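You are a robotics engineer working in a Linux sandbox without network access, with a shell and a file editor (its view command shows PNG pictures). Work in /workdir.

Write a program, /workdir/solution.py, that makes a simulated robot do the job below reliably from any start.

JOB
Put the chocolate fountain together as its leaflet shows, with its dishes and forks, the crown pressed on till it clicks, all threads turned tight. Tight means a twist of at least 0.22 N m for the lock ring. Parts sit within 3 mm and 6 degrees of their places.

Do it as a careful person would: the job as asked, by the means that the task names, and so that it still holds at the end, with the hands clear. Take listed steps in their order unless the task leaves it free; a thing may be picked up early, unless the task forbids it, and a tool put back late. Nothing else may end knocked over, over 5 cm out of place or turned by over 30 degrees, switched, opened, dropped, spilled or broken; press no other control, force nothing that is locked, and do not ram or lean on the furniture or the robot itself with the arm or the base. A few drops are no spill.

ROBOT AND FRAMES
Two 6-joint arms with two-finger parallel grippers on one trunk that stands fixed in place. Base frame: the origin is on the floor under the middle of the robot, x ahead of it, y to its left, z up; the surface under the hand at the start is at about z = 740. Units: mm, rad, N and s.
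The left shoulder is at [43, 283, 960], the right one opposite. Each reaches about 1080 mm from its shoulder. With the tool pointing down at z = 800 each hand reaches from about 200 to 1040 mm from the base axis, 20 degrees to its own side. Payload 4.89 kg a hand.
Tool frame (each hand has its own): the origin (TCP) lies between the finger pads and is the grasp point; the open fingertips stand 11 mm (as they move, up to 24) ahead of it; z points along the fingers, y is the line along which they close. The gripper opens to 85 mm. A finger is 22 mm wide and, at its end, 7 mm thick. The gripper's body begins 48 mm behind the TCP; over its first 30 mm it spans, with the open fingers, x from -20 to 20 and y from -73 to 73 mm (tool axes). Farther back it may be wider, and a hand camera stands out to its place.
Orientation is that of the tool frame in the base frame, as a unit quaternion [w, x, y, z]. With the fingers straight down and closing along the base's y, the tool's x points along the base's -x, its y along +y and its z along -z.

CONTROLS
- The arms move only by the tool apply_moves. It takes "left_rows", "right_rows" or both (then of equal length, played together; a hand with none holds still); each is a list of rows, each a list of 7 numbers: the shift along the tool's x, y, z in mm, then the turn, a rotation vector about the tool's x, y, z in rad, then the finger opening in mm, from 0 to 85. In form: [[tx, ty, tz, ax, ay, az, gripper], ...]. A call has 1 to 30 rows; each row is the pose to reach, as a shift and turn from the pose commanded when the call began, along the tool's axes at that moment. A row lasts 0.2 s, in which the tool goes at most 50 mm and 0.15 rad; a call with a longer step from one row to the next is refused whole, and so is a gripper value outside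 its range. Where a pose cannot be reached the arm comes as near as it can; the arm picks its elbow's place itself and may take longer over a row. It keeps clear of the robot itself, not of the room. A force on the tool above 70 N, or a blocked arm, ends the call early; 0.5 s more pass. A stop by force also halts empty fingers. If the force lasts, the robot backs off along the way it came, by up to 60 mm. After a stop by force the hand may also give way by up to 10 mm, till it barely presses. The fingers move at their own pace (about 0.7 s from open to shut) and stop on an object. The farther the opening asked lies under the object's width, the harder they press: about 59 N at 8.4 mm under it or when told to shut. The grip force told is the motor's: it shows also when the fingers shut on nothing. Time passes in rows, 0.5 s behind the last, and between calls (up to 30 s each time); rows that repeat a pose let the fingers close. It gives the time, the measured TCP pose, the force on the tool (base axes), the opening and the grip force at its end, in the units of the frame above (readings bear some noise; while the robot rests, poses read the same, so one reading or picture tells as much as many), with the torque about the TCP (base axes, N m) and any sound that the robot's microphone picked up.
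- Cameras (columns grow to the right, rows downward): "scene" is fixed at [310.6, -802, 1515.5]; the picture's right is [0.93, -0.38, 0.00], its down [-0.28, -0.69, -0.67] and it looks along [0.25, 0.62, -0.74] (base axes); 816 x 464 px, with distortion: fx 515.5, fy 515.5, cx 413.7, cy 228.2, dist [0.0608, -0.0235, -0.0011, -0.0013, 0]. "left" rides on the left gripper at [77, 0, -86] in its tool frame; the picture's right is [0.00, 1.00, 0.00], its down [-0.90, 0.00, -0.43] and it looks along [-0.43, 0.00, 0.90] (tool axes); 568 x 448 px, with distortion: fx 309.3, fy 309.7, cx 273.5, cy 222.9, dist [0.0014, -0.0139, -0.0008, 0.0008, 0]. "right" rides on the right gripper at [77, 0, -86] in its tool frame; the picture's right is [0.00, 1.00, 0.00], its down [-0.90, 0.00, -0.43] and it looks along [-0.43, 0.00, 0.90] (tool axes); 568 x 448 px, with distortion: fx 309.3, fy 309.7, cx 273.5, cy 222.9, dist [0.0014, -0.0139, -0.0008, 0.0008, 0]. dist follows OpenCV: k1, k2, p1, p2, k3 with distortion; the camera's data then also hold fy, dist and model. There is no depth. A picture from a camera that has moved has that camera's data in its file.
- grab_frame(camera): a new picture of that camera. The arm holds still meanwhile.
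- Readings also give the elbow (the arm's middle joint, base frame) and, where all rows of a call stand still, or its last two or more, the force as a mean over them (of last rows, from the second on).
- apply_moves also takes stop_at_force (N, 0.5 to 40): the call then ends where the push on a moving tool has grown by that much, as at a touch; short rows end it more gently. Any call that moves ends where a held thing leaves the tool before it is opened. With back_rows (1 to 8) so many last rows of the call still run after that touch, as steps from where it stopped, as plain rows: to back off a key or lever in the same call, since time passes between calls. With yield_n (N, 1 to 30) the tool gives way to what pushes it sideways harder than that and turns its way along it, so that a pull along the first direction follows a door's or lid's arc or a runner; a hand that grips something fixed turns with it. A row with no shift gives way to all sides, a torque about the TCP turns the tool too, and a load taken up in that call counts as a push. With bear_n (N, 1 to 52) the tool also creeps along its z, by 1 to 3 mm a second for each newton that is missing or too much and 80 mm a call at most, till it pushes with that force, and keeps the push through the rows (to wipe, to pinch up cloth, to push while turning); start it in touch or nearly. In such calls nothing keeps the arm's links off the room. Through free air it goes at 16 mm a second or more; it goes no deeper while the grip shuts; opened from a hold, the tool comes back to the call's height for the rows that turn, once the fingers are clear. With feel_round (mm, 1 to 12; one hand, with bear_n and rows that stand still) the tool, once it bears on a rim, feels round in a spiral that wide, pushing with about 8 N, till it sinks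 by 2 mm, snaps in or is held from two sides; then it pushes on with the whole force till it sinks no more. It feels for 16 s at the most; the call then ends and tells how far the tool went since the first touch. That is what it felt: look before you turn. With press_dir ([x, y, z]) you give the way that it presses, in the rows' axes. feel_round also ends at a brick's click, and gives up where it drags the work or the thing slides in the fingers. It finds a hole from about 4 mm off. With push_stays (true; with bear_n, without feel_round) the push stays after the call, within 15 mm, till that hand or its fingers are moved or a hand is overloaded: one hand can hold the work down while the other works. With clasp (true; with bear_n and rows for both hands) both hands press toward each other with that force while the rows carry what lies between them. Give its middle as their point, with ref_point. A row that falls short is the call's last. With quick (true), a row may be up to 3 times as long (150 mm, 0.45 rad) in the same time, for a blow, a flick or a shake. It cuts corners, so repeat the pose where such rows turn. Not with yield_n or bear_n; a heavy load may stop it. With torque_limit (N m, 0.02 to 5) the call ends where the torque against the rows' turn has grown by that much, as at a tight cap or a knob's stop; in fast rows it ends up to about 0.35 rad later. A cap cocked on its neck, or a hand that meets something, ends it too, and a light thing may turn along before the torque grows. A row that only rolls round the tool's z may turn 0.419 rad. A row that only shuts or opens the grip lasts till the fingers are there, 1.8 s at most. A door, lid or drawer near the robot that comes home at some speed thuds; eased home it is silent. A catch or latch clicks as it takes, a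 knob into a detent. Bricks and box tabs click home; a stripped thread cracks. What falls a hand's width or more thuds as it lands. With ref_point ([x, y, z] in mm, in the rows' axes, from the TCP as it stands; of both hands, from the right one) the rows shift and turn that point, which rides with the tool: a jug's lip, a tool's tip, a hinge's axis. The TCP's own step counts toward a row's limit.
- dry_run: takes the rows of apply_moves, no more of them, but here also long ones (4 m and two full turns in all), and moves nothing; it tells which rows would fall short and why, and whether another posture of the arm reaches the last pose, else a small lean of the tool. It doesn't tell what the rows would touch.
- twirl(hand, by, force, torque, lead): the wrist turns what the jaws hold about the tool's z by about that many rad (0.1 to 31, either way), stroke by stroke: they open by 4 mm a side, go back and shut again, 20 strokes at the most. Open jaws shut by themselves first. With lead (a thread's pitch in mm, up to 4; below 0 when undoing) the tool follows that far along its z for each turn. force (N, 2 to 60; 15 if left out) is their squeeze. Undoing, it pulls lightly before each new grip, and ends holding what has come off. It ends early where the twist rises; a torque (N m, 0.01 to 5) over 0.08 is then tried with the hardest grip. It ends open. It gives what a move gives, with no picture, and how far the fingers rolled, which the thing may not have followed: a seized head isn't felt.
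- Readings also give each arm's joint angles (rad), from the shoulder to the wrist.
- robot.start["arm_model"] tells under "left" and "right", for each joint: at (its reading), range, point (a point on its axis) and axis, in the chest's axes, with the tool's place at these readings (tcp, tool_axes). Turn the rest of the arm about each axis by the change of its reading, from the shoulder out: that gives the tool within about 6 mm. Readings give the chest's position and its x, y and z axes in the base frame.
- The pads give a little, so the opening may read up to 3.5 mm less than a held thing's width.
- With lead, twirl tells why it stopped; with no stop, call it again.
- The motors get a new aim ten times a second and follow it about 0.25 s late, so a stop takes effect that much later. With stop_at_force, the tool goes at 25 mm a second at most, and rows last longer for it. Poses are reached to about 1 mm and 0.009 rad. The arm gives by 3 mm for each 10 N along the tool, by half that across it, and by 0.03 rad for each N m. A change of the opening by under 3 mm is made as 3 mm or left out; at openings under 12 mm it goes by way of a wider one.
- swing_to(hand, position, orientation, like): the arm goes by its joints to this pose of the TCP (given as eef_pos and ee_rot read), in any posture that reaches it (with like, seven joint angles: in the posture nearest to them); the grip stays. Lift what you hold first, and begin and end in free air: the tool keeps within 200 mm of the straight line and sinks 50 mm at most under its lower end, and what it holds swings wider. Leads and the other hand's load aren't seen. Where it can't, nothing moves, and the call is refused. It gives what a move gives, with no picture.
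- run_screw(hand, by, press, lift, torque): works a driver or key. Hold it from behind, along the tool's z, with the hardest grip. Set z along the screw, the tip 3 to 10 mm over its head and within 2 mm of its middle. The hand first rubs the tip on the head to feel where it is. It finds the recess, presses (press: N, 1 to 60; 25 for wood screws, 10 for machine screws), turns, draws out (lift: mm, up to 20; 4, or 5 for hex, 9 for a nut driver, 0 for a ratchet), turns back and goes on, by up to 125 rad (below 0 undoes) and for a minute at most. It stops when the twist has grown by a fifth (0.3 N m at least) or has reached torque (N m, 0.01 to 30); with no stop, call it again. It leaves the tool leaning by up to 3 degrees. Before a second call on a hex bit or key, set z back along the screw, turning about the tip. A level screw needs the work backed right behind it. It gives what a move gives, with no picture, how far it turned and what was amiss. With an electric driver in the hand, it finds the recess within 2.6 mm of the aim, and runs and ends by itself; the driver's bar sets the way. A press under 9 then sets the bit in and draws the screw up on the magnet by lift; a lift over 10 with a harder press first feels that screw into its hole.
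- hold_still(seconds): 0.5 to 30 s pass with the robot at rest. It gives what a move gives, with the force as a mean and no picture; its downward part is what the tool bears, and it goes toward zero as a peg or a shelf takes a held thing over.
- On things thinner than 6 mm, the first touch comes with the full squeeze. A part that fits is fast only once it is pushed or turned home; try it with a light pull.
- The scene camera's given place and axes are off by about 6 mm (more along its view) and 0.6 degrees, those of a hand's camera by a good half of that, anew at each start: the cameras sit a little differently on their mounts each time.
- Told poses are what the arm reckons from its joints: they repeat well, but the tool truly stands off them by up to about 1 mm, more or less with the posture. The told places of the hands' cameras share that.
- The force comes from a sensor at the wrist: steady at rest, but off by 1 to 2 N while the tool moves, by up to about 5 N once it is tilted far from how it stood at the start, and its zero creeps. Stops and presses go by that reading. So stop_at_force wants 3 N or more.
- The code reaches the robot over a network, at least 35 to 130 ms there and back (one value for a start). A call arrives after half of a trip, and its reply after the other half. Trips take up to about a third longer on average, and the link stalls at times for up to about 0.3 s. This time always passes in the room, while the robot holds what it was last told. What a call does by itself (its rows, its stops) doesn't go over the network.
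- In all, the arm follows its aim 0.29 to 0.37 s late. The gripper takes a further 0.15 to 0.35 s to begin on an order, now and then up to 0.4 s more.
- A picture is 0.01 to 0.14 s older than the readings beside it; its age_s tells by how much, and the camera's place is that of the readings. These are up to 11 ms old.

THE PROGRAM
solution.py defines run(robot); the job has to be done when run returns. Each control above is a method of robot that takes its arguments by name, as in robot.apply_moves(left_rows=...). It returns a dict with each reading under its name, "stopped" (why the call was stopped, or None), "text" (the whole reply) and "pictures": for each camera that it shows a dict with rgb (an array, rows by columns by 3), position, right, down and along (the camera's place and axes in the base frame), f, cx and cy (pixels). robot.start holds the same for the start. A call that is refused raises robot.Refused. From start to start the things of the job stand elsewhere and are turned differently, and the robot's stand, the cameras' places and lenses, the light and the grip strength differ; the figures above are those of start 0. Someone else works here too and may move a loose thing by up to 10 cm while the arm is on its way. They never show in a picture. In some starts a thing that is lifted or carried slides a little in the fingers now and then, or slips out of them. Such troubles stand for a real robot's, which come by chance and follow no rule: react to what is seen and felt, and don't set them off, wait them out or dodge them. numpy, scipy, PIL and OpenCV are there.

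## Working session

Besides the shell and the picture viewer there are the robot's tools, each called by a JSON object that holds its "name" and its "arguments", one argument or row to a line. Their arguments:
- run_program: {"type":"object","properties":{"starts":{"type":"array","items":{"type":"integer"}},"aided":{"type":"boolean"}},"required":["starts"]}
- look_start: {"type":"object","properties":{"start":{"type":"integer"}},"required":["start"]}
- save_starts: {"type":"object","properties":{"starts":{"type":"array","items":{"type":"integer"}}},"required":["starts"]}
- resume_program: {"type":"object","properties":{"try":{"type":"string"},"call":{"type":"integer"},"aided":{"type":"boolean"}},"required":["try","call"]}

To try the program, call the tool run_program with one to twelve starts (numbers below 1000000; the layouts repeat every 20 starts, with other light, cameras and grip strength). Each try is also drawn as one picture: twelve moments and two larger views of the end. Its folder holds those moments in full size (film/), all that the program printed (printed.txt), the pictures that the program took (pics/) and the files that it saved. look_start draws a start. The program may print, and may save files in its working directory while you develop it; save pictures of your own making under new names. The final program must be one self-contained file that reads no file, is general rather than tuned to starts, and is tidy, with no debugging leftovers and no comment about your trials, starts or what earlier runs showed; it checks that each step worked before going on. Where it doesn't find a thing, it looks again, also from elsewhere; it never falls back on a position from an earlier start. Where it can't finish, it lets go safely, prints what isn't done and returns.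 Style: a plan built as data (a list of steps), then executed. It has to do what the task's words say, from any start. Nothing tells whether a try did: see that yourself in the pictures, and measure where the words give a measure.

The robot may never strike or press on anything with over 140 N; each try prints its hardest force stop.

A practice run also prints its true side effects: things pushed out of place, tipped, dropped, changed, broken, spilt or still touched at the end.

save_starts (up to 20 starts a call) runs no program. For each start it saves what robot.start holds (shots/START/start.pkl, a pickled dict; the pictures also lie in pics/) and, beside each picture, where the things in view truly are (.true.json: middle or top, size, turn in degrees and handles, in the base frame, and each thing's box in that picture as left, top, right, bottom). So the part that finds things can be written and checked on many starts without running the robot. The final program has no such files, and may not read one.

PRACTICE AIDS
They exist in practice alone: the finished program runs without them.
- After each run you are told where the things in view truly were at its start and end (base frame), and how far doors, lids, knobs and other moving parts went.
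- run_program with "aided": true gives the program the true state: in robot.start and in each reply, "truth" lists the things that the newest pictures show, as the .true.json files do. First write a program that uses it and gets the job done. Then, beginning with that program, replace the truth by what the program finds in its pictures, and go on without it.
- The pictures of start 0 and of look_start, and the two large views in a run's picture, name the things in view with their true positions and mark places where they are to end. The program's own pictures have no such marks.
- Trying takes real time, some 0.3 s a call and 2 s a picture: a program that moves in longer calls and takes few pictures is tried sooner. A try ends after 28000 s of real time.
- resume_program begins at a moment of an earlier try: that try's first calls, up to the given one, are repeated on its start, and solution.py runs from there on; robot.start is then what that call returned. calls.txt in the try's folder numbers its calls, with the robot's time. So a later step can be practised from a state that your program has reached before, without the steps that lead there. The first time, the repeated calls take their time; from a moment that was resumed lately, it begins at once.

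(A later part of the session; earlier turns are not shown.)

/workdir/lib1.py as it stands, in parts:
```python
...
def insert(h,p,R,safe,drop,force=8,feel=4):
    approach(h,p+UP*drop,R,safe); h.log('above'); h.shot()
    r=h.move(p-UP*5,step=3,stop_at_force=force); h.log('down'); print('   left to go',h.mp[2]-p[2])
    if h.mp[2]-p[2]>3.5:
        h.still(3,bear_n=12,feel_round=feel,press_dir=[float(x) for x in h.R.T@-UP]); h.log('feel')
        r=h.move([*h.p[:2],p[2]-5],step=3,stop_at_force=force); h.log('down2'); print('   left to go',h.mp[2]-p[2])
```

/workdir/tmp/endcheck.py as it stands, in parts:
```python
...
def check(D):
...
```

{"name": "run_program", "arguments": {
  "starts": [470,471,472,473,474,475,476,477,478,479]
}}

```text
start 470: the program ran to its end; ended at 843 s after 288 calls; force stops 0; side effects: none; picture: runs/061_start470/film.png
truly, at the start (base frame, mm): fountain base middle [566.0, -103.0, 794.0], turned -89.0 degrees; dip dish middle [348.0, -206.0, 757.0], turned 18.0 degrees; dip dish middle [603.0, -481.0, 757.0], turned 175.0 degrees; steel basin middle [548.0, 113.0, 756.0], turned -87.0 degrees; plastic auger middle [671.0, 47.0, 797.0], turned -91.0 degrees; steel tower middle [724.0, -111.0, 806.0], turned -103.0 degrees; large tier middle [811.0, 108.0, 757.0], turned -21.0 degrees; medium tier middle [706.0, -317.0, 756.0], turned -81.0 degrees; small tier middle [708.0, -472.0, 755.0], turned -94.0 degrees; dipping fork middle [398.0, -343.0, 746.0], turned 165.0 degrees; dipping fork middle [504.0, -389.0, 746.0], turned 169.0 degrees; dipping fork middle [565.0, -365.0, 746.0], turned 179.0 degrees; dipping fork middle [612.0, -308.0, 746.0], turned -166.0 degrees; lock ring middle [498.0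, -567.0, 747.0], turned 166.0 degrees; fountain crown middle [689.0, -608.0, 752.0], turned -41.0 degrees; short red candle middle [546.0, 266.0, 771.0], turned -90.0 degrees
truly, at the end (base frame, mm): fountain base middle [566.0, -104.0, 794.0], turned -89.0 degrees; dip dish middle [501.0, -188.0, 773.0], turned 48.0 degrees; dip dish middle [496.0, -22.0, 773.0], turned 160.0 degrees; steel basin middle [566.0, -104.0, 818.0], turned -99.0 degrees; plastic auger middle [567.0, -104.0, 891.0], turned -109.0 degrees; steel tower middle [566.0, -104.0, 885.0], turned -103.0 degrees; large tier middle [566.0, -104.0, 858.0], turned -21.0 degrees; medium tier middle [566.0, -104.0, 889.0], turned -58.0 degrees; small tier middle [566.0, -104.0, 918.0], turned -92.0 degrees; dipping fork middle [607.0, -197.0, 834.0], turned 28.0 degrees; dipping fork middle [602.0, -9.0, 834.0], turned -28.0 degrees; dipping fork middle [648.0, -196.0, 834.0], turned 28.0 degrees; dipping fork middle [644.0, -8.0, 834.0], turned -17.0 degrees; lock ring middle [566.0, -104.0, 812.0], turned -164.0 degrees; fountain crown middle [566.0, -104.0, 953.0], turned -42.0 degrees
done: find the base and the parts
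done: dish 1 into its well
done: dish 2 into its well
  the basin is not where it was
done: basin over the boss
done: lock ring onto the boss
done: lock ring turned tight
done: auger onto the drive pin
done: tower over the auger
  the fingers did not get hold of the large tier
done: large tier onto the tower
done: medium tier onto the tower
done: small tier onto the tower
done: crown onto the tower
done: crown pressed till it clicks
done: fork 1 into its holder
  the fork is not where it was
done: fork 2 into its holder
done: fork 3 into its holder
done: fork 4 into its holder
done: all looked over
done: hands clear

start 471: the program ran to its end; ended at 773 s after 262 calls; force stops 0; side effects: none; picture: runs/061_start471/film.png
truly, at the start (base frame, mm): fountain base middle [601.0, -105.0, 794.0], turned -178.0 degrees; dip dish middle [750.0, -604.0, 757.0], turned 176.0 degrees; dip dish middle [474.0, -341.0, 757.0], turned -161.0 degrees; steel basin middle [604.0, 137.0, 756.0], turned -110.0 degrees; plastic auger middle [800.0, 17.0, 797.0], turned -104.0 degrees; steel tower middle [803.0, -128.0, 806.0], turned -119.0 degrees; large tier middle [803.0, 156.0, 757.0], turned 109.0 degrees; medium tier middle [801.0, -270.0, 756.0], turned -84.0 degrees; small tier middle [548.0, -548.0, 755.0], turned 140.0 degrees; dipping fork middle [547.0, -320.0, 746.0], turned 178.0 degrees; dipping fork middle [615.0, -327.0, 746.0], turned -175.0 degrees; dipping fork middle [661.0, -330.0, 746.0], turned -179.0 degrees; dipping fork middle [720.0, -340.0, 746.0], turned 177.0 degrees; lock ring middle [768.0, -475.0, 747.0], turned -17.0 degrees; fountain crown middle [865.0, -471.0, 752.0], turned -33.0 degrees; short red candle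 middle [646.0, 316.0, 771.0], turned -90.0 degrees
truly, at the end (base frame, mm): fountain base middle [600.0, -105.0, 794.0], turned -178.0 degrees; dip dish middle [515.0, -40.0, 773.0], turned 176.0 degrees; dip dish middle [682.0, -34.0, 773.0], turned -116.0 degrees; steel basin middle [600.0, -104.0, 818.0], turned -90.0 degrees; plastic auger middle [600.0, -105.0, 891.0], turned -104.0 degrees; steel tower middle [601.0, -105.0, 885.0], turned -119.0 degrees; large tier middle [601.0, -105.0, 858.0], turned 109.0 degrees; medium tier middle [601.0, -105.0, 889.0], turned -84.0 degrees; small tier middle [600.0, -105.0, 918.0], turned 140.0 degrees; dipping fork middle [696.0, -182.0, 834.0], turned 42.0 degrees; dipping fork middle [508.0, -188.0, 834.0], turned -12.0 degrees; dipping fork middle [508.0, -145.0, 834.0], turned -30.0 degrees; dipping fork middle [695.0, -140.0, 834.0], turned -109.0 degrees; fountain crown middle [601.0, -105.0, 953.0], turned -33.0 degrees
done: find the base and the parts
done: dish 1 into its well
done: dish 2 into its well
done: basin over the boss
done: lock ring onto the boss
done: lock ring turned tight
done: auger onto the drive pin
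done: tower over the auger
done: large tier onto the tower
done: medium tier onto the tower
done: small tier onto the tower
done: crown onto the tower
done: crown pressed till it clicks
done: fork 1 into its holder
done: fork 2 into its holder
done: fork 3 into its holder
done: fork 4 into its holder
done: all looked over
done: hands clear

start 472: the program ran to its end; ended at 784 s after 259 calls; force stops 0; side effects: none; picture: runs/061_start472/film.png
truly, at the start (base frame, mm): fountain base middle [688.0, 32.0, 794.0], turned -80.0 degrees; dip dish middle [634.0, -479.0, 757.0], turned 97.0 degrees; dip dish middle [701.0, -393.0, 757.0], turned 25.0 degrees; steel basin middle [720.0, 272.0, 756.0], turned -89.0 degrees; plastic auger middle [856.0, 191.0, 797.0], turned -87.0 degrees; steel tower middle [844.0, 254.0, 806.0], turned -106.0 degrees; large tier middle [964.0, 271.0, 757.0], turned -21.0 degrees; medium tier middle [812.0, -413.0, 756.0], turned -16.0 degrees; small tier middle [876.0, -8.0, 755.0], turned 78.0 degrees; dipping fork middle [627.0, -250.0, 746.0], turned 172.0 degrees; dipping fork middle [669.0, -244.0, 746.0], turned -179.0 degrees; dipping fork middle [845.0, -141.0, 746.0], turned 175.0 degrees; dipping fork middle [731.0, -232.0, 746.0], turned 165.0 degrees; lock ring middle [557.0, -157.0, 747.0], turned -129.0 degrees; fountain crown middle [972.0, -367.0, 752.0], turned -158.0 degrees; candle cup middle [628.0, 383.0, 753.0], turned 0.0 degrees
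truly, at the end (base frame, mm): fountain base middle [687.0, 32.0, 794.0], turned -80.0 degrees; dip dish middle [635.0, -62.0, 773.0], turned 127.0 degrees; dip dish middle [606.0, 101.0, 773.0], turned 10.0 degrees; steel basin middle [687.0, 32.0, 818.0], turned -90.0 degrees; plastic auger middle [688.0, 32.0, 891.0], turned -87.0 degrees; steel tower middle [688.0, 32.0, 885.0], turned -106.0 degrees; large tier middle [688.0, 32.0, 858.0], turned -20.0 degrees; medium tier middle [688.0, 32.0, 889.0], turned 14.0 degrees; small tier middle [688.0, 32.0, 918.0], turned 77.0 degrees; dipping fork middle [708.0, 131.0, 834.0], turned -25.0 degrees; dipping fork middle [782.0, -47.0, 834.0], turned 29.0 degrees; dipping fork middle [749.0, 139.0, 834.0], turned -22.0 degrees; dipping fork middle [741.0, -54.0, 834.0], turned 43.0 degrees; lock ring middle [687.0, 32.0, 812.0], turned -138.0 degrees; fountain crown middle [688.0, 32.0, 953.0], turned -156.0 degrees
done: find the base and the parts
done: dish 1 into its well
done: dish 2 into its well
done: basin over the boss
done: lock ring onto the boss
done: lock ring turned tight
done: auger onto the drive pin
done: tower over the auger
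done: large tier onto the tower
done: medium tier onto the tower
done: small tier onto the tower
done: crown onto the tower
done: crown pressed till it clicks
done: fork 1 into its holder
done: fork 2 into its holder
done: fork 3 into its holder
done: fork 4 into its holder
done: all looked over
done: hands clear

start 473: the program ran to its end; ended at 872 s after 291 calls; force stops 0; side effects: none; picture: runs/061_start473/film.png
truly, at the start (base frame, mm): fountain base middle [484.0, 77.0, 794.0], turned -16.0 degrees; dip dish middle [740.0, 13.0, 757.0], turned -174.0 degrees; dip dish middle [482.0, -369.0, 757.0], turned -72.0 degrees; steel basin middle [547.0, 313.0, 756.0], turned -89.0 degrees; plastic auger middle [678.0, 272.0, 797.0], turned -66.0 degrees; steel tower middle [671.0, 337.0, 806.0], turned -17.0 degrees; large tier middle [884.0, 292.0, 757.0], turned -7.0 degrees; medium tier middle [718.0, -179.0, 756.0], turned -177.0 degrees; small tier middle [719.0, -424.0, 755.0], turned -100.0 degrees; dipping fork middle [415.0, -153.0, 746.0], turned -173.0 degrees; dipping fork middle [539.0, -197.0, 746.0], turned -180.0 degrees; dipping fork middle [576.0, -161.0, 746.0], turned -173.0 degrees; dipping fork middle [620.0, -169.0, 746.0], turned -174.0 degrees; lock ring middle [616.0, -285.0, 747.0], turned -155.0 degrees; fountain crown middle [767.0, -319.0, 752.0], turned -26.0 degrees; short red candle middle [546.0, 466.0, 771.0], turned -90.0 degrees
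truly, at the end (base frame, mm): fountain base middle [484.0, 77.0, 794.0], turned -16.0 degrees; dip dish middle [544.0, -12.0, 773.0], turned -99.0 degrees; dip dish middle [386.0, 35.0, 773.0], turned -42.0 degrees; steel basin middle [483.0, 77.0, 818.0], turned -90.0 degrees; plastic auger middle [484.0, 77.0, 891.0], turned -62.0 degrees; steel tower middle [484.0, 77.0, 885.0], turned -16.0 degrees; large tier middle [484.0, 77.0, 858.0], turned -7.0 degrees; medium tier middle [484.0, 77.0, 889.0], turned -177.0 degrees; small tier middle [483.0, 77.0, 918.0], turned -55.0 degrees; dipping fork middle [404.0, 139.0, 834.0], turned 51.0 degrees; dipping fork middle [416.0, 179.0, 834.0], turned 44.0 degrees; dipping fork middle [585.0, 87.0, 834.0], turned 126.0 degrees; dipping fork middle [596.0, 128.0, 834.0], turned 95.0 degrees; lock ring middle [484.0, 77.0, 812.0], turned -174.0 degrees; fountain crown middle [484.0, 77.0, 953.0], turned -22.0 degrees
done: find the base and the parts
done: dish 1 into its well
done: dish 2 into its well
done: basin over the boss
done: lock ring onto the boss
done: lock ring turned tight
done: auger onto the drive pin
done: tower over the auger
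done: large tier onto the tower
done: medium tier onto the tower
done: small tier onto the tower
done: crown onto the tower
done: crown pressed till it clicks
done: fork 1 into its holder
  the fork does not go onto its seat
done: fork 2 into its holder
done: fork 3 into its holder
done: fork 4 into its holder
done: all looked over
done: hands clear

start 474: the program ran to its end; ended at 816 s after 264 calls; force stops 0; side effects: none; picture: runs/061_start474/film.png
truly, at the start (base frame, mm): fountain base middle [651.0, 13.0, 794.0], turned -98.0 degrees; dip dish middle [804.0, -302.0, 757.0], turned -73.0 degrees; dip dish middle [586.0, -454.0, 757.0], turned -30.0 degrees; steel basin middle [601.0, 248.0, 756.0], turned -89.0 degrees; plastic auger middle [758.0, 231.0, 797.0], turned -52.0 degrees; steel tower middle [839.0, 211.0, 806.0], turned 39.0 degrees; large tier middle [866.0, 318.0, 757.0], turned -90.0 degrees; medium tier middle [402.0, -171.0, 756.0], turned 22.0 degrees; small tier middle [810.0, -186.0, 755.0], turned -16.0 degrees; dipping fork middle [524.0, -207.0, 746.0], turned 154.0 degrees; dipping fork middle [621.0, -215.0, 746.0], turned 167.0 degrees; dipping fork middle [679.0, -221.0, 746.0], turned 178.0 degrees; dipping fork middle [728.0, -217.0, 746.0], turned 169.0 degrees; lock ring middle [773.0, -410.0, 747.0], turned -80.0 degrees; fountain crown middle [908.0, -380.0, 752.0], turned -16.0 degrees; candle cup middle [578.0, 383.0, 753.0], turned 0.0 degrees
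truly, at the end (base frame, mm): fountain base middle [651.0, 13.0, 794.0], turned -98.0 degrees; dip dish middle [571.0, -59.0, 773.0], turned -39.0 degrees; dip dish middle [595.0, 105.0, 773.0], turned -60.0 degrees; steel basin middle [650.0, 13.0, 818.0], turned -90.0 degrees; plastic auger middle [650.0, 13.0, 891.0], turned -52.0 degrees; steel tower middle [651.0, 13.0, 885.0], turned 39.0 degrees; large tier middle [651.0, 12.0, 858.0], turned -104.0 degrees; medium tier middle [651.0, 13.0, 889.0], turned 52.0 degrees; small tier middle [651.0, 13.0, 918.0], turned -15.0 degrees; dipping fork middle [702.0, 100.0, 834.0], turned -43.0 degrees; dipping fork middle [674.0, -86.0, 834.0], turned 27.0 degrees; dipping fork middle [716.0, -92.0, 834.0], turned 17.0 degrees; lock ring middle [651.0, 13.0, 812.0], turned -52.0 degrees; fountain crown middle [651.0, 13.0, 953.0], turned -16.0 degrees
done: find the base and the parts
done: dish 1 into its well
  the dish is not where it was
done: dish 2 into its well
done: basin over the boss
done: lock ring onto the boss
done: lock ring turned tight
done: auger onto the drive pin
done: tower over the auger
done: large tier onto the tower
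done: medium tier onto the tower
done: small tier onto the tower
done: crown onto the tower
done: crown pressed till it clicks
done: fork 1 into its holder
done: fork 2 into its holder
done: fork 3 into its holder
done: fork 4 into its holder
done: all looked over
done: hands clear

start 475: the program ran to its end; ended at 839 s after 273 calls; force stops 0; side effects: none; picture: runs/061_start475/film.png
truly, at the start (base frame, mm): fountain base middle [455.0, 20.0, 794.0], turned 5.0 degrees; dip dish middle [458.0, -427.0, 757.0], turned -178.0 degrees; dip dish middle [629.0, -365.0, 757.0], turned 89.0 degrees; steel basin middle [528.0, 256.0, 756.0], turned -15.0 degrees; plastic auger middle [732.0, 190.0, 797.0], turned -61.0 degrees; steel tower middle [716.0, -7.0, 806.0], turned -44.0 degrees; large tier middle [840.0, 289.0, 757.0], turned 68.0 degrees; medium tier middle [710.0, -177.0, 756.0], turned -102.0 degrees; small tier middle [717.0, -294.0, 755.0], turned -89.0 degrees; dipping fork middle [466.0, -232.0, 746.0], turned -177.0 degrees; dipping fork middle [521.0, -242.0, 746.0], turned 179.0 degrees; dipping fork middle [576.0, -189.0, 746.0], turned -178.0 degrees; dipping fork middle [616.0, -197.0, 746.0], turned -172.0 degrees; lock ring middle [557.0, -455.0, 747.0], turned -135.0 degrees; fountain crown middle [907.0, -325.0, 752.0], turned -89.0 degrees; short red candle middle [546.0, 416.0, 771.0], turned -90.0 degrees
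truly, at the end (base frame, mm): fountain base middle [455.0, 20.0, 794.0], turned 5.0 degrees; dip dish middle [543.0, -42.0, 773.0], turned 152.0 degrees; dip dish middle [378.0, -54.0, 773.0], turned 150.0 degrees; steel basin middle [455.0, 20.0, 818.0], turned 0.0 degrees; plastic auger middle [455.0, 20.0, 891.0], turned -61.0 degrees; steel tower middle [455.0, 20.0, 885.0], turned -44.0 degrees; large tier middle [456.0, 20.0, 858.0], turned 69.0 degrees; medium tier middle [456.0, 20.0, 889.0], turned -79.0 degrees; small tier middle [456.0, 21.0, 918.0], turned -75.0 degrees; dipping fork middle [358.0, 50.0, 834.0], turned 62.0 degrees; dipping fork middle [355.0, 92.0, 834.0], turned 58.0 degrees; dipping fork middle [546.0, 65.0, 834.0], turned 121.0 degrees; dipping fork middle [542.0, 107.0, 834.0], turned -53.0 degrees; fountain crown middle [455.0, 20.0, 953.0], turned -89.0 degrees
done: find the base and the parts
done: dish 1 into its well
done: dish 2 into its well
done: basin over the boss
done: lock ring onto the boss
done: lock ring turned tight
done: auger onto the drive pin
done: tower over the auger
done: large tier onto the tower
done: medium tier onto the tower
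  the small tier slipped out of the fingers
done: small tier onto the tower
done: crown onto the tower
done: crown pressed till it clicks
done: fork 1 into its holder
done: fork 2 into its holder
done: fork 3 into its holder
done: fork 4 into its holder
done: all looked over
done: hands clear

start 476: the program ran to its end; ended at 869 s after 294 calls; force stops 0; side effects: none; picture: runs/061_start476/film.png
truly, at the start (base frame, mm): fountain base middle [541.0, -75.0, 794.0], turned -92.0 degrees; dip dish middle [448.0, -425.0, 757.0], turned 79.0 degrees; dip dish middle [341.0, -173.0, 757.0], turned 143.0 degrees; steel basin middle [617.0, 175.0, 756.0], turned -96.0 degrees; plastic auger middle [735.0, 42.0, 797.0], turned -69.0 degrees; steel tower middle [740.0, -54.0, 806.0], turned 39.0 degrees; large tier middle [846.0, 188.0, 757.0], turned -88.0 degrees; medium tier middle [719.0, -307.0, 756.0], turned -86.0 degrees; small tier middle [656.0, -568.0, 755.0], turned 57.0 degrees; dipping fork middle [429.0, -309.0, 746.0], turned -162.0 degrees; dipping fork middle [496.0, -304.0, 746.0], turned 164.0 degrees; dipping fork middle [577.0, -285.0, 746.0], turned -172.0 degrees; dipping fork middle [631.0, -321.0, 746.0], turned 170.0 degrees; lock ring middle [616.0, -460.0, 747.0], turned 54.0 degrees; fountain crown middle [715.0, -430.0, 752.0], turned 119.0 degrees; short red candle middle [546.0, 316.0, 771.0], turned -90.0 degrees
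truly, at the end (base frame, mm): fountain base middle [541.0, -75.0, 794.0], turned -92.0 degrees; dip dish middle [476.0, 9.0, 773.0], turned 63.0 degrees; dip dish middle [471.0, -156.0, 773.0], turned 159.0 degrees; steel basin middle [542.0, -76.0, 818.0], turned -83.0 degrees; plastic auger middle [541.0, -76.0, 891.0], turned -72.0 degrees; steel tower middle [542.0, -75.0, 885.0], turned 39.0 degrees; large tier middle [542.0, -75.0, 858.0], turned -102.0 degrees; medium tier middle [542.0, -75.0, 889.0], turned -72.0 degrees; small tier middle [542.0, -75.0, 918.0], turned 45.0 degrees; dipping fork middle [618.0, -172.0, 834.0], turned 17.0 degrees; dipping fork middle [576.0, -171.0, 834.0], turned 27.0 degrees; dipping fork middle [582.0, 18.0, 834.0], turned -38.0 degrees; dipping fork middle [624.0, 17.0, 834.0], turned -41.0 degrees; lock ring middle [541.0, -75.0, 812.0], turned 40.0 degrees; fountain crown middle [542.0, -75.0, 953.0], turned 119.0 degrees
done: find the base and the parts
done: dish 1 into its well
done: dish 2 into its well
  the basin is not where it was
done: basin over the boss
done: lock ring onto the boss
done: lock ring turned tight
done: auger onto the drive pin
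done: tower over the auger
done: large tier onto the tower
done: medium tier onto the tower
done: small tier onto the tower
done: crown onto the tower
done: crown pressed till it clicks
done: fork 1 into its holder
done: fork 2 into its holder
  the fork does not go onto its seat
done: fork 3 into its holder
done: fork 4 into its holder
done: all looked over
done: hands clear

start 477: the program ran to its end; ended at 818 s after 274 calls; force stops 0; side effects: none; picture: runs/061_start477/film.png
truly, at the start (base frame, mm): fountain base middle [457.0, 12.0, 794.0], turned -96.0 degrees; dip dish middle [610.0, -479.0, 757.0], turned 155.0 degrees; dip dish middle [435.0, -376.0, 757.0], turned -105.0 degrees; steel basin middle [603.0, 278.0, 756.0], turned -101.0 degrees; plastic auger middle [655.0, 86.0, 797.0], turned -70.0 degrees; steel tower middle [716.0, -51.0, 806.0], turned 177.0 degrees; large tier middle [848.0, 262.0, 757.0], turned -17.0 degrees; medium tier middle [738.0, -182.0, 756.0], turned -91.0 degrees; small tier middle [690.0, -293.0, 755.0], turned -98.0 degrees; dipping fork middle [391.0, -209.0, 746.0], turned 160.0 degrees; dipping fork middle [462.0, -221.0, 746.0], turned 178.0 degrees; dipping fork middle [498.0, -222.0, 746.0], turned -179.0 degrees; dipping fork middle [577.0, -254.0, 746.0], turned 168.0 degrees; lock ring middle [823.0, -377.0, 747.0], turned 42.0 degrees; fountain crown middle [766.0, -463.0, 752.0], turned -102.0 degrees; short red candle middle [546.0, 416.0, 771.0], turned -90.0 degrees
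truly, at the end (base frame, mm): fountain base middle [457.0, 12.0, 794.0], turned -96.0 degrees; dip dish middle [398.0, 100.0, 773.0], turned 141.0 degrees; dip dish middle [380.0, -64.0, 773.0], turned -60.0 degrees; steel basin middle [456.0, 11.0, 818.0], turned -98.0 degrees; plastic auger middle [457.0, 11.0, 891.0], turned -71.0 degrees; steel tower middle [457.0, 12.0, 885.0], turned -167.0 degrees; large tier middle [457.0, 12.0, 858.0], turned -32.0 degrees; medium tier middle [456.0, 11.0, 889.0], turned -76.0 degrees; small tier middle [457.0, 11.0, 918.0], turned -99.0 degrees; dipping fork middle [484.0, -86.0, 834.0], turned 23.0 degrees; dipping fork middle [526.0, -91.0, 834.0], turned 26.0 degrees; dipping fork middle [505.0, 101.0, 834.0], turned -61.0 degrees; dipping fork middle [546.0, 97.0, 834.0], turned -58.0 degrees; lock ring middle [457.0, 12.0, 812.0], turned 95.0 degrees; fountain crown middle [457.0, 12.0, 953.0], turned -101.0 degrees
done: find the base and the parts
done: dish 1 into its well
done: dish 2 into its well
done: basin over the boss
done: lock ring onto the boss
done: lock ring turned tight
done: auger onto the drive pin
done: tower over the auger
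done: large tier onto the tower
done: medium tier onto the tower
done: small tier onto the tower
done: crown onto the tower
done: crown pressed till it clicks
done: fork 1 into its holder
done: fork 2 into its holder
done: fork 3 into its holder
  the fork has to be set down and taken anew
done: fork 4 into its holder
done: all looked over
done: hands clear

start 478: the program ran to its end; ended at 875 s after 290 calls; force stops 0; side effects: none; picture: runs/061_start478/film.png
truly, at the start (base frame, mm): fountain base middle [618.0, 16.0, 794.0], turned -99.0 degrees; dip dish middle [536.0, -346.0, 757.0], turned 126.0 degrees; dip dish middle [555.0, -457.0, 757.0], turned 18.0 degrees; steel basin middle [539.0, 257.0, 756.0], turned 2.0 degrees; plastic auger middle [729.0, 222.0, 797.0], turned -59.0 degrees; steel tower middle [747.0, 308.0, 806.0], turned -165.0 degrees; large tier middle [857.0, 300.0, 757.0], turned 86.0 degrees; medium tier middle [744.0, -227.0, 756.0], turned -91.0 degrees; small tier middle [826.0, -347.0, 755.0], turned -60.0 degrees; dipping fork middle [473.0, -205.0, 746.0], turned 178.0 degrees; dipping fork middle [538.0, -209.0, 746.0], turned 161.0 degrees; dipping fork middle [606.0, -241.0, 746.0], turned -180.0 degrees; dipping fork middle [656.0, -248.0, 746.0], turned 171.0 degrees; lock ring middle [349.0, -156.0, 747.0], turned -158.0 degrees; fountain crown middle [720.0, -492.0, 752.0], turned 17.0 degrees; short red candle middle [596.0, 416.0, 771.0], turned -90.0 degrees
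truly, at the end (base frame, mm): fountain base middle [617.0, 16.0, 794.0], turned -99.0 degrees; dip dish middle [537.0, -55.0, 773.0], turned 156.0 degrees; dip dish middle [563.0, 108.0, 773.0], turned -8.0 degrees; steel basin middle [617.0, 15.0, 818.0], turned 6.0 degrees; plastic auger middle [617.0, 16.0, 891.0], turned -60.0 degrees; steel tower middle [618.0, 16.0, 885.0], turned -165.0 degrees; large tier middle [618.0, 16.0, 858.0], turned 86.0 degrees; medium tier middle [618.0, 16.0, 889.0], turned -45.0 degrees; small tier middle [618.0, 17.0, 918.0], turned -45.0 degrees; dipping fork middle [670.0, 103.0, 834.0], turned -34.0 degrees; dipping fork middle [681.0, -89.0, 834.0], turned 14.0 degrees; dipping fork middle [640.0, -83.0, 834.0], turned -62.0 degrees; lock ring middle [617.0, 16.0, 812.0], turned -167.0 degrees; fountain crown middle [618.0, 16.0, 953.0], turned 17.0 degrees
done: find the base and the parts
done: dish 1 into its well
done: dish 2 into its well
done: basin over the boss
done: lock ring onto the boss
done: lock ring turned tight
done: auger onto the drive pin
done: tower over the auger
done: large tier onto the tower
done: medium tier onto the tower
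done: small tier onto the tower
done: crown onto the tower
done: crown pressed till it clicks
done: fork 1 into its holder
done: fork 2 into its holder
done: fork 3 into its holder
  the fork is not where it was
  the fork slipped out of the fingers
done: fork 4 into its holder
done: all looked over
done: hands clear

start 479: the program ran to its end; ended at 779 s after 260 calls; force stops 0; side effects: none; picture: runs/061_start479/film.png
truly, at the start (base frame, mm): fountain base middle [650.0, 30.0, 794.0], turned -89.0 degrees; dip dish middle [452.0, -112.0, 757.0], turned -6.0 degrees; dip dish middle [504.0, -441.0, 757.0], turned -130.0 degrees; steel basin middle [671.0, 250.0, 756.0], turned -84.0 degrees; plastic auger middle [855.0, 105.0, 797.0], turned -128.0 degrees; steel tower middle [814.0, -11.0, 806.0], turned -132.0 degrees; large tier middle [923.0, 250.0, 757.0], turned 100.0 degrees; medium tier middle [811.0, -154.0, 756.0], turned -90.0 degrees; small tier middle [937.0, -462.0, 755.0], turned -129.0 degrees; dipping fork middle [542.0, -218.0, 746.0], turned -154.0 degrees; dipping fork middle [618.0, -176.0, 746.0], turned 167.0 degrees; dipping fork middle [677.0, -174.0, 746.0], turned 173.0 degrees; dipping fork middle [728.0, -206.0, 746.0], turned -172.0 degrees; lock ring middle [669.0, -502.0, 747.0], turned 118.0 degrees; fountain crown middle [793.0, -273.0, 752.0], turned -44.0 degrees; candle cup middle [578.0, 383.0, 753.0], turned 0.0 degrees
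truly, at the end (base frame, mm): fountain base middle [650.0, 30.0, 794.0], turned -89.0 degrees; dip dish middle [583.0, -53.0, 773.0], turned -6.0 degrees; dip dish middle [581.0, 112.0, 773.0], turned -144.0 degrees; steel basin middle [649.0, 30.0, 818.0], turned -80.0 degrees; plastic auger middle [650.0, 30.0, 891.0], turned -128.0 degrees; steel tower middle [650.0, 30.0, 885.0], turned -133.0 degrees; large tier middle [650.0, 30.0, 858.0], turned 100.0 degrees; medium tier middle [650.0, 31.0, 889.0], turned -71.0 degrees; small tier middle [649.0, 30.0, 918.0], turned -83.0 degrees; dipping fork middle [731.0, -63.0, 834.0], turned 25.0 degrees; dipping fork middle [689.0, -64.0, 834.0], turned 30.0 degrees; dipping fork middle [686.0, 124.0, 834.0], turned -24.0 degrees; dipping fork middle [729.0, 125.0, 834.0], turned -24.0 degrees; lock ring middle [650.0, 30.0, 812.0], turned 37.0 degrees; fountain crown middle [650.0, 30.0, 953.0], turned -44.0 degrees
done: find the base and the parts
done: dish 1 into its well
done: dish 2 into its well
done: basin over the boss
done: lock ring onto the boss
done: lock ring turned tight
done: auger onto the drive pin
done: tower over the auger
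done: large tier onto the tower
done: medium tier onto the tower
done: small tier onto the tower
done: crown onto the tower
done: crown pressed till it clicks
done: fork 1 into its holder
done: fork 2 into its holder
done: fork 3 into its holder
done: fork 4 into its holder
done: all looked over
done: hands clear
```

```bash
cd /workdir && cmp solution.py tmp/solution_final_061.py && echo "solution.py is the final build" && cat > tmp/ec61.py <<'E'
import sys; sys.path.insert(0,'tmp')
from endcheck import check
check({
470:((566,-104),-89,[(501,-188),(496,-22)],[(607,-197),(602,-9),(648,-196),(644,-8)]),
471:((600,-105),-178,[(515,-40),(682,-34)],[(696,-182),(508,-188),(508,-145),(695,-140)]),
472:((687,32),-80,[(635,-62),(606,101)],[(708,131),(782,-47),(749,139),(741,-54)]),
473:((484,77),-16,[(544,-12),(386,35)],[(404,139),(416,179),(585,87),(596,128)]),
474:((651,13),-98,[(571,-59),(595,105)],[(702,100),(674,-86),(716,-92)]),
475:((455,20),5,[(543,-42),(378,-54)],[(358,50),(355,92),(546,65),(542,107)]),
476:((541,-75),-92,[(476,9),(471,-156)],[(618,-172),(576,-171),(582,18),(624,17)]),
477:((457,12),-96,[(398,100),(380,-64)],[(484,-86),(526,-91),(505,101),(546,97)]),
478:((617,16),-99,[(537,-55),(563,108)],[(670,103),(681,-89),(640,-83)]),
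479:((650,30),-89,[(583,-53),(581,112)],[(731,-63),(689,-64),(686,124),(729,125)])})
E
python3 tmp/ec61.py; python3 - <<'E'
from PIL import Image, ImageDraw
import glob,os
def pics(s): return [f for f in sorted(glob.glob(f'runs/061_start{s}/pics/*.png'),key=lambda f:int(os.path.basename(f).split('_')[0])) if '/000_' not in f]
def after_twirl(s):
    L=[l.split()[-1] for l in open(f'runs/061_start{s}/calls.txt') if l.strip()]
    i=max(k for k,c in enumerate(L) if c=='twirl'); return pics(s)[L[:i].count('grab_frame')]
F=[after_twirl(471),*pics(474)[-2:],after_twirl(475),*pics(478)[-2:]]
W=Image.new('RGB',(568*3,448*2))
for i,f in enumerate(F):
    im=Image.open(f).convert('RGB'); ImageDraw.Draw(im).text((5,5),f,fill='yellow'); W.paste(im,((i%3)*568,(i//3)*448))
W.save('tmp/m.png')
E
```

```text
solution.py is the final build
470 dishes [1.3 0.9] forks [0.6 0.5 0.5 0.5]
471 dishes [1. 1.] forks [0.5 0.6 1.1 0.5]
472 dishes [0.5 1. ] forks [0.3 0.8 0.3 0.2]
473 dishes [0.9 0.8] forks [0.6 0.9 0.5 0.5]
474 dishes [0.3 0.8] forks [0.6 0.8 0.3]
475 dishes [0.5 0.6] forks [0.6 0.4 0.4 0.5]
476 dishes [1.2 0.6] forks [0.7 0.9 0.3 0.5]
477 dishes [1.6 0.8] forks [1.3 1.6 0.8 0.4]
478 dishes [0.5 0.7] forks [0.8 0.5 0.3]
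479 dishes [0.9 0.4] forks [0.3 0.6 0.9 0.3]
```

View /workdir/tmp/m.png

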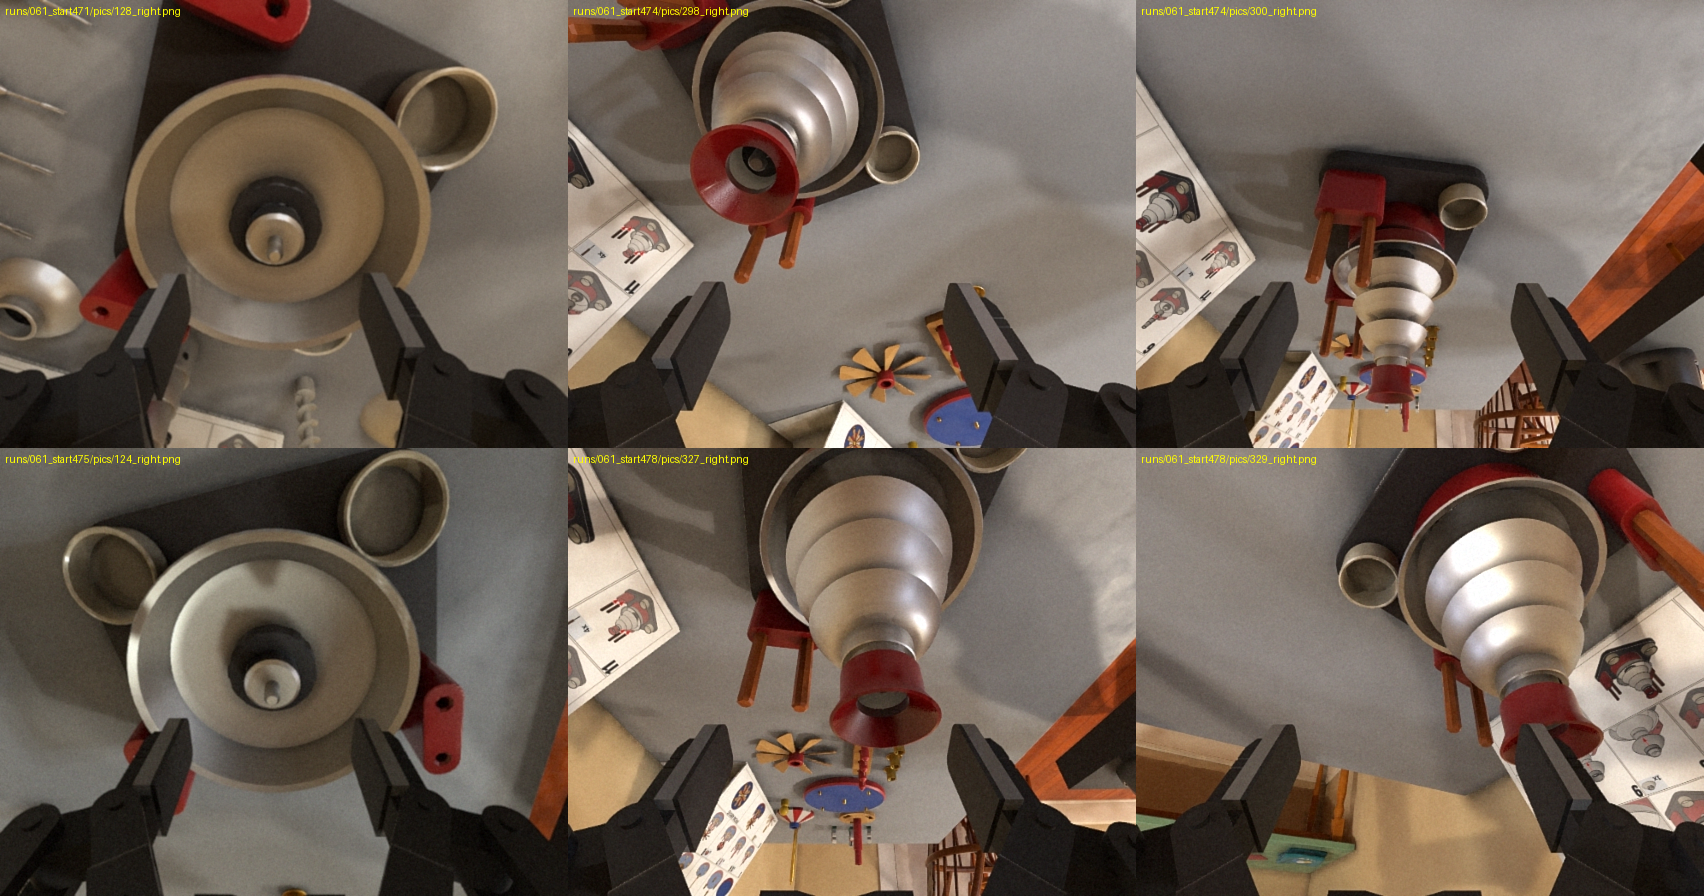

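```bash
cd /workdir && cmp solution.py tmp/solution_final_061.py && echo same && wc -l solution.py && cat tmp/ec61.py && cat tmp/endcheck.py && ls | head -50
```

```text
same
1872 solution.py
import sys; sys.path.insert(0,'tmp')
from endcheck import check
check({
470:((566,-104),-89,[(501,-188),(496,-22)],[(607,-197),(602,-9),(648,-196),(644,-8)]),
471:((600,-105),-178,[(515,-40),(682,-34)],[(696,-182),(508,-188),(508,-145),(695,-140)]),
472:((687,32),-80,[(635,-62),(606,101)],[(708,131),(782,-47),(749,139),(741,-54)]),
473:((484,77),-16,[(544,-12),(386,35)],[(404,139),(416,179),(585,87),(596,128)]),
474:((651,13),-98,[(571,-59),(595,105)],[(702,100),(674,-86),(716,-92)]),
475:((455,20),5,[(543,-42),(378,-54)],[(358,50),(355,92),(546,65),(542,107)]),
476:((541,-75),-92,[(476,9),(471,-156)],[(618,-172),(576,-171),(582,18),(624,17)]),
477:((457,12),-96,[(398,100),(380,-64)],[(484,-86),(526,-91),(505,101),(546,97)]),
478:((617,16),-99,[(537,-55),(563,108)],[(670,103),(681,-89),(640,-83)]),
479:((650,30),-89,[(583,-53),(581,112)],[(731,-63),(689,-64),(686,124),(729,125)])})
import numpy as np
def check(D):
    for s,(b,yaw,dishes,forks) in D.items():
        best=None
        for y in yaw+np.arange(-0.5,0.51,0.1):
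            a=np.radians(y); R=np.array([[np.cos(a),-np.sin(a)],[np.sin(a),np.cos(a)]])
            e=lambda P,S:[min(np.linalg.norm((np.array(p)-b)@R-q) for q in S) for p in P]
            d=e(dishes,[(-83,-68.2),(83,-68.2)]); f=e(forks,[(-94,80),(-94,38),(94,80),(94,38)])
            if best is None or max(d+f)<best[0]: best=(max(d+f),np.round(d,1),np.round(f,1))
        print(s,'dishes',best[1],'forks',best[2])
if __name__=='__main__': check({
360:((692,-38),-91,[(626,46),(622,-119)],[(732,56),(774,54),(727,-133),(769,-134)]),
361:((614,-16),170,[(543,66),(708,37)],[(692,-111),(507,-78),(514,-36),(700,-69)]),
362:((662,-92),-179,[(743,-23),(577,-25)],[(757,-128),(757,-171),(568,-131),(569,-172)]),
363:((662,-27),2,[(746,-92),(581,-97)],[(565,51),(566,8),(754,13),(753,56)]),
364:((594,63),-177,[(507,126),(673,135)],[(690,30),(691,-12),(502,21),(503,-22)]),
365:((538,107),-2,[(452,42),(618,35)],[(633,141),(447,190),(635,182),(445,148)]),
366:((645,-91),-91,[(576,-173),(579,-7)],[(727,1),(685,2),(681,-186),(723,-187)]),
367:((723,-35),-93,[(660,51),(652,-114)],[(798,-133),(807,55),(766,58),(756,-131)]),
368:((733,-80),-90,[(665,-162),(665,3)],[(813,14),(771,14),(813,-174),(770,-174)]),
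369:((546,-140),-86,[(472,-61),(484,-226)],[(590,-231),(578,-43),(632,-229),(620,-40)])})
build.py
dev.py
devtail.py
dimfit.py
dims.py
droptail.py
ed.py
forktail.py
geo.py
lib0.py
lib1.py
mont.py
pics
probetail.py
py
rep.py
resumetail.py
runs
seattail.py
shots
solution.py
src
start0
tiptail.py
tmp
```

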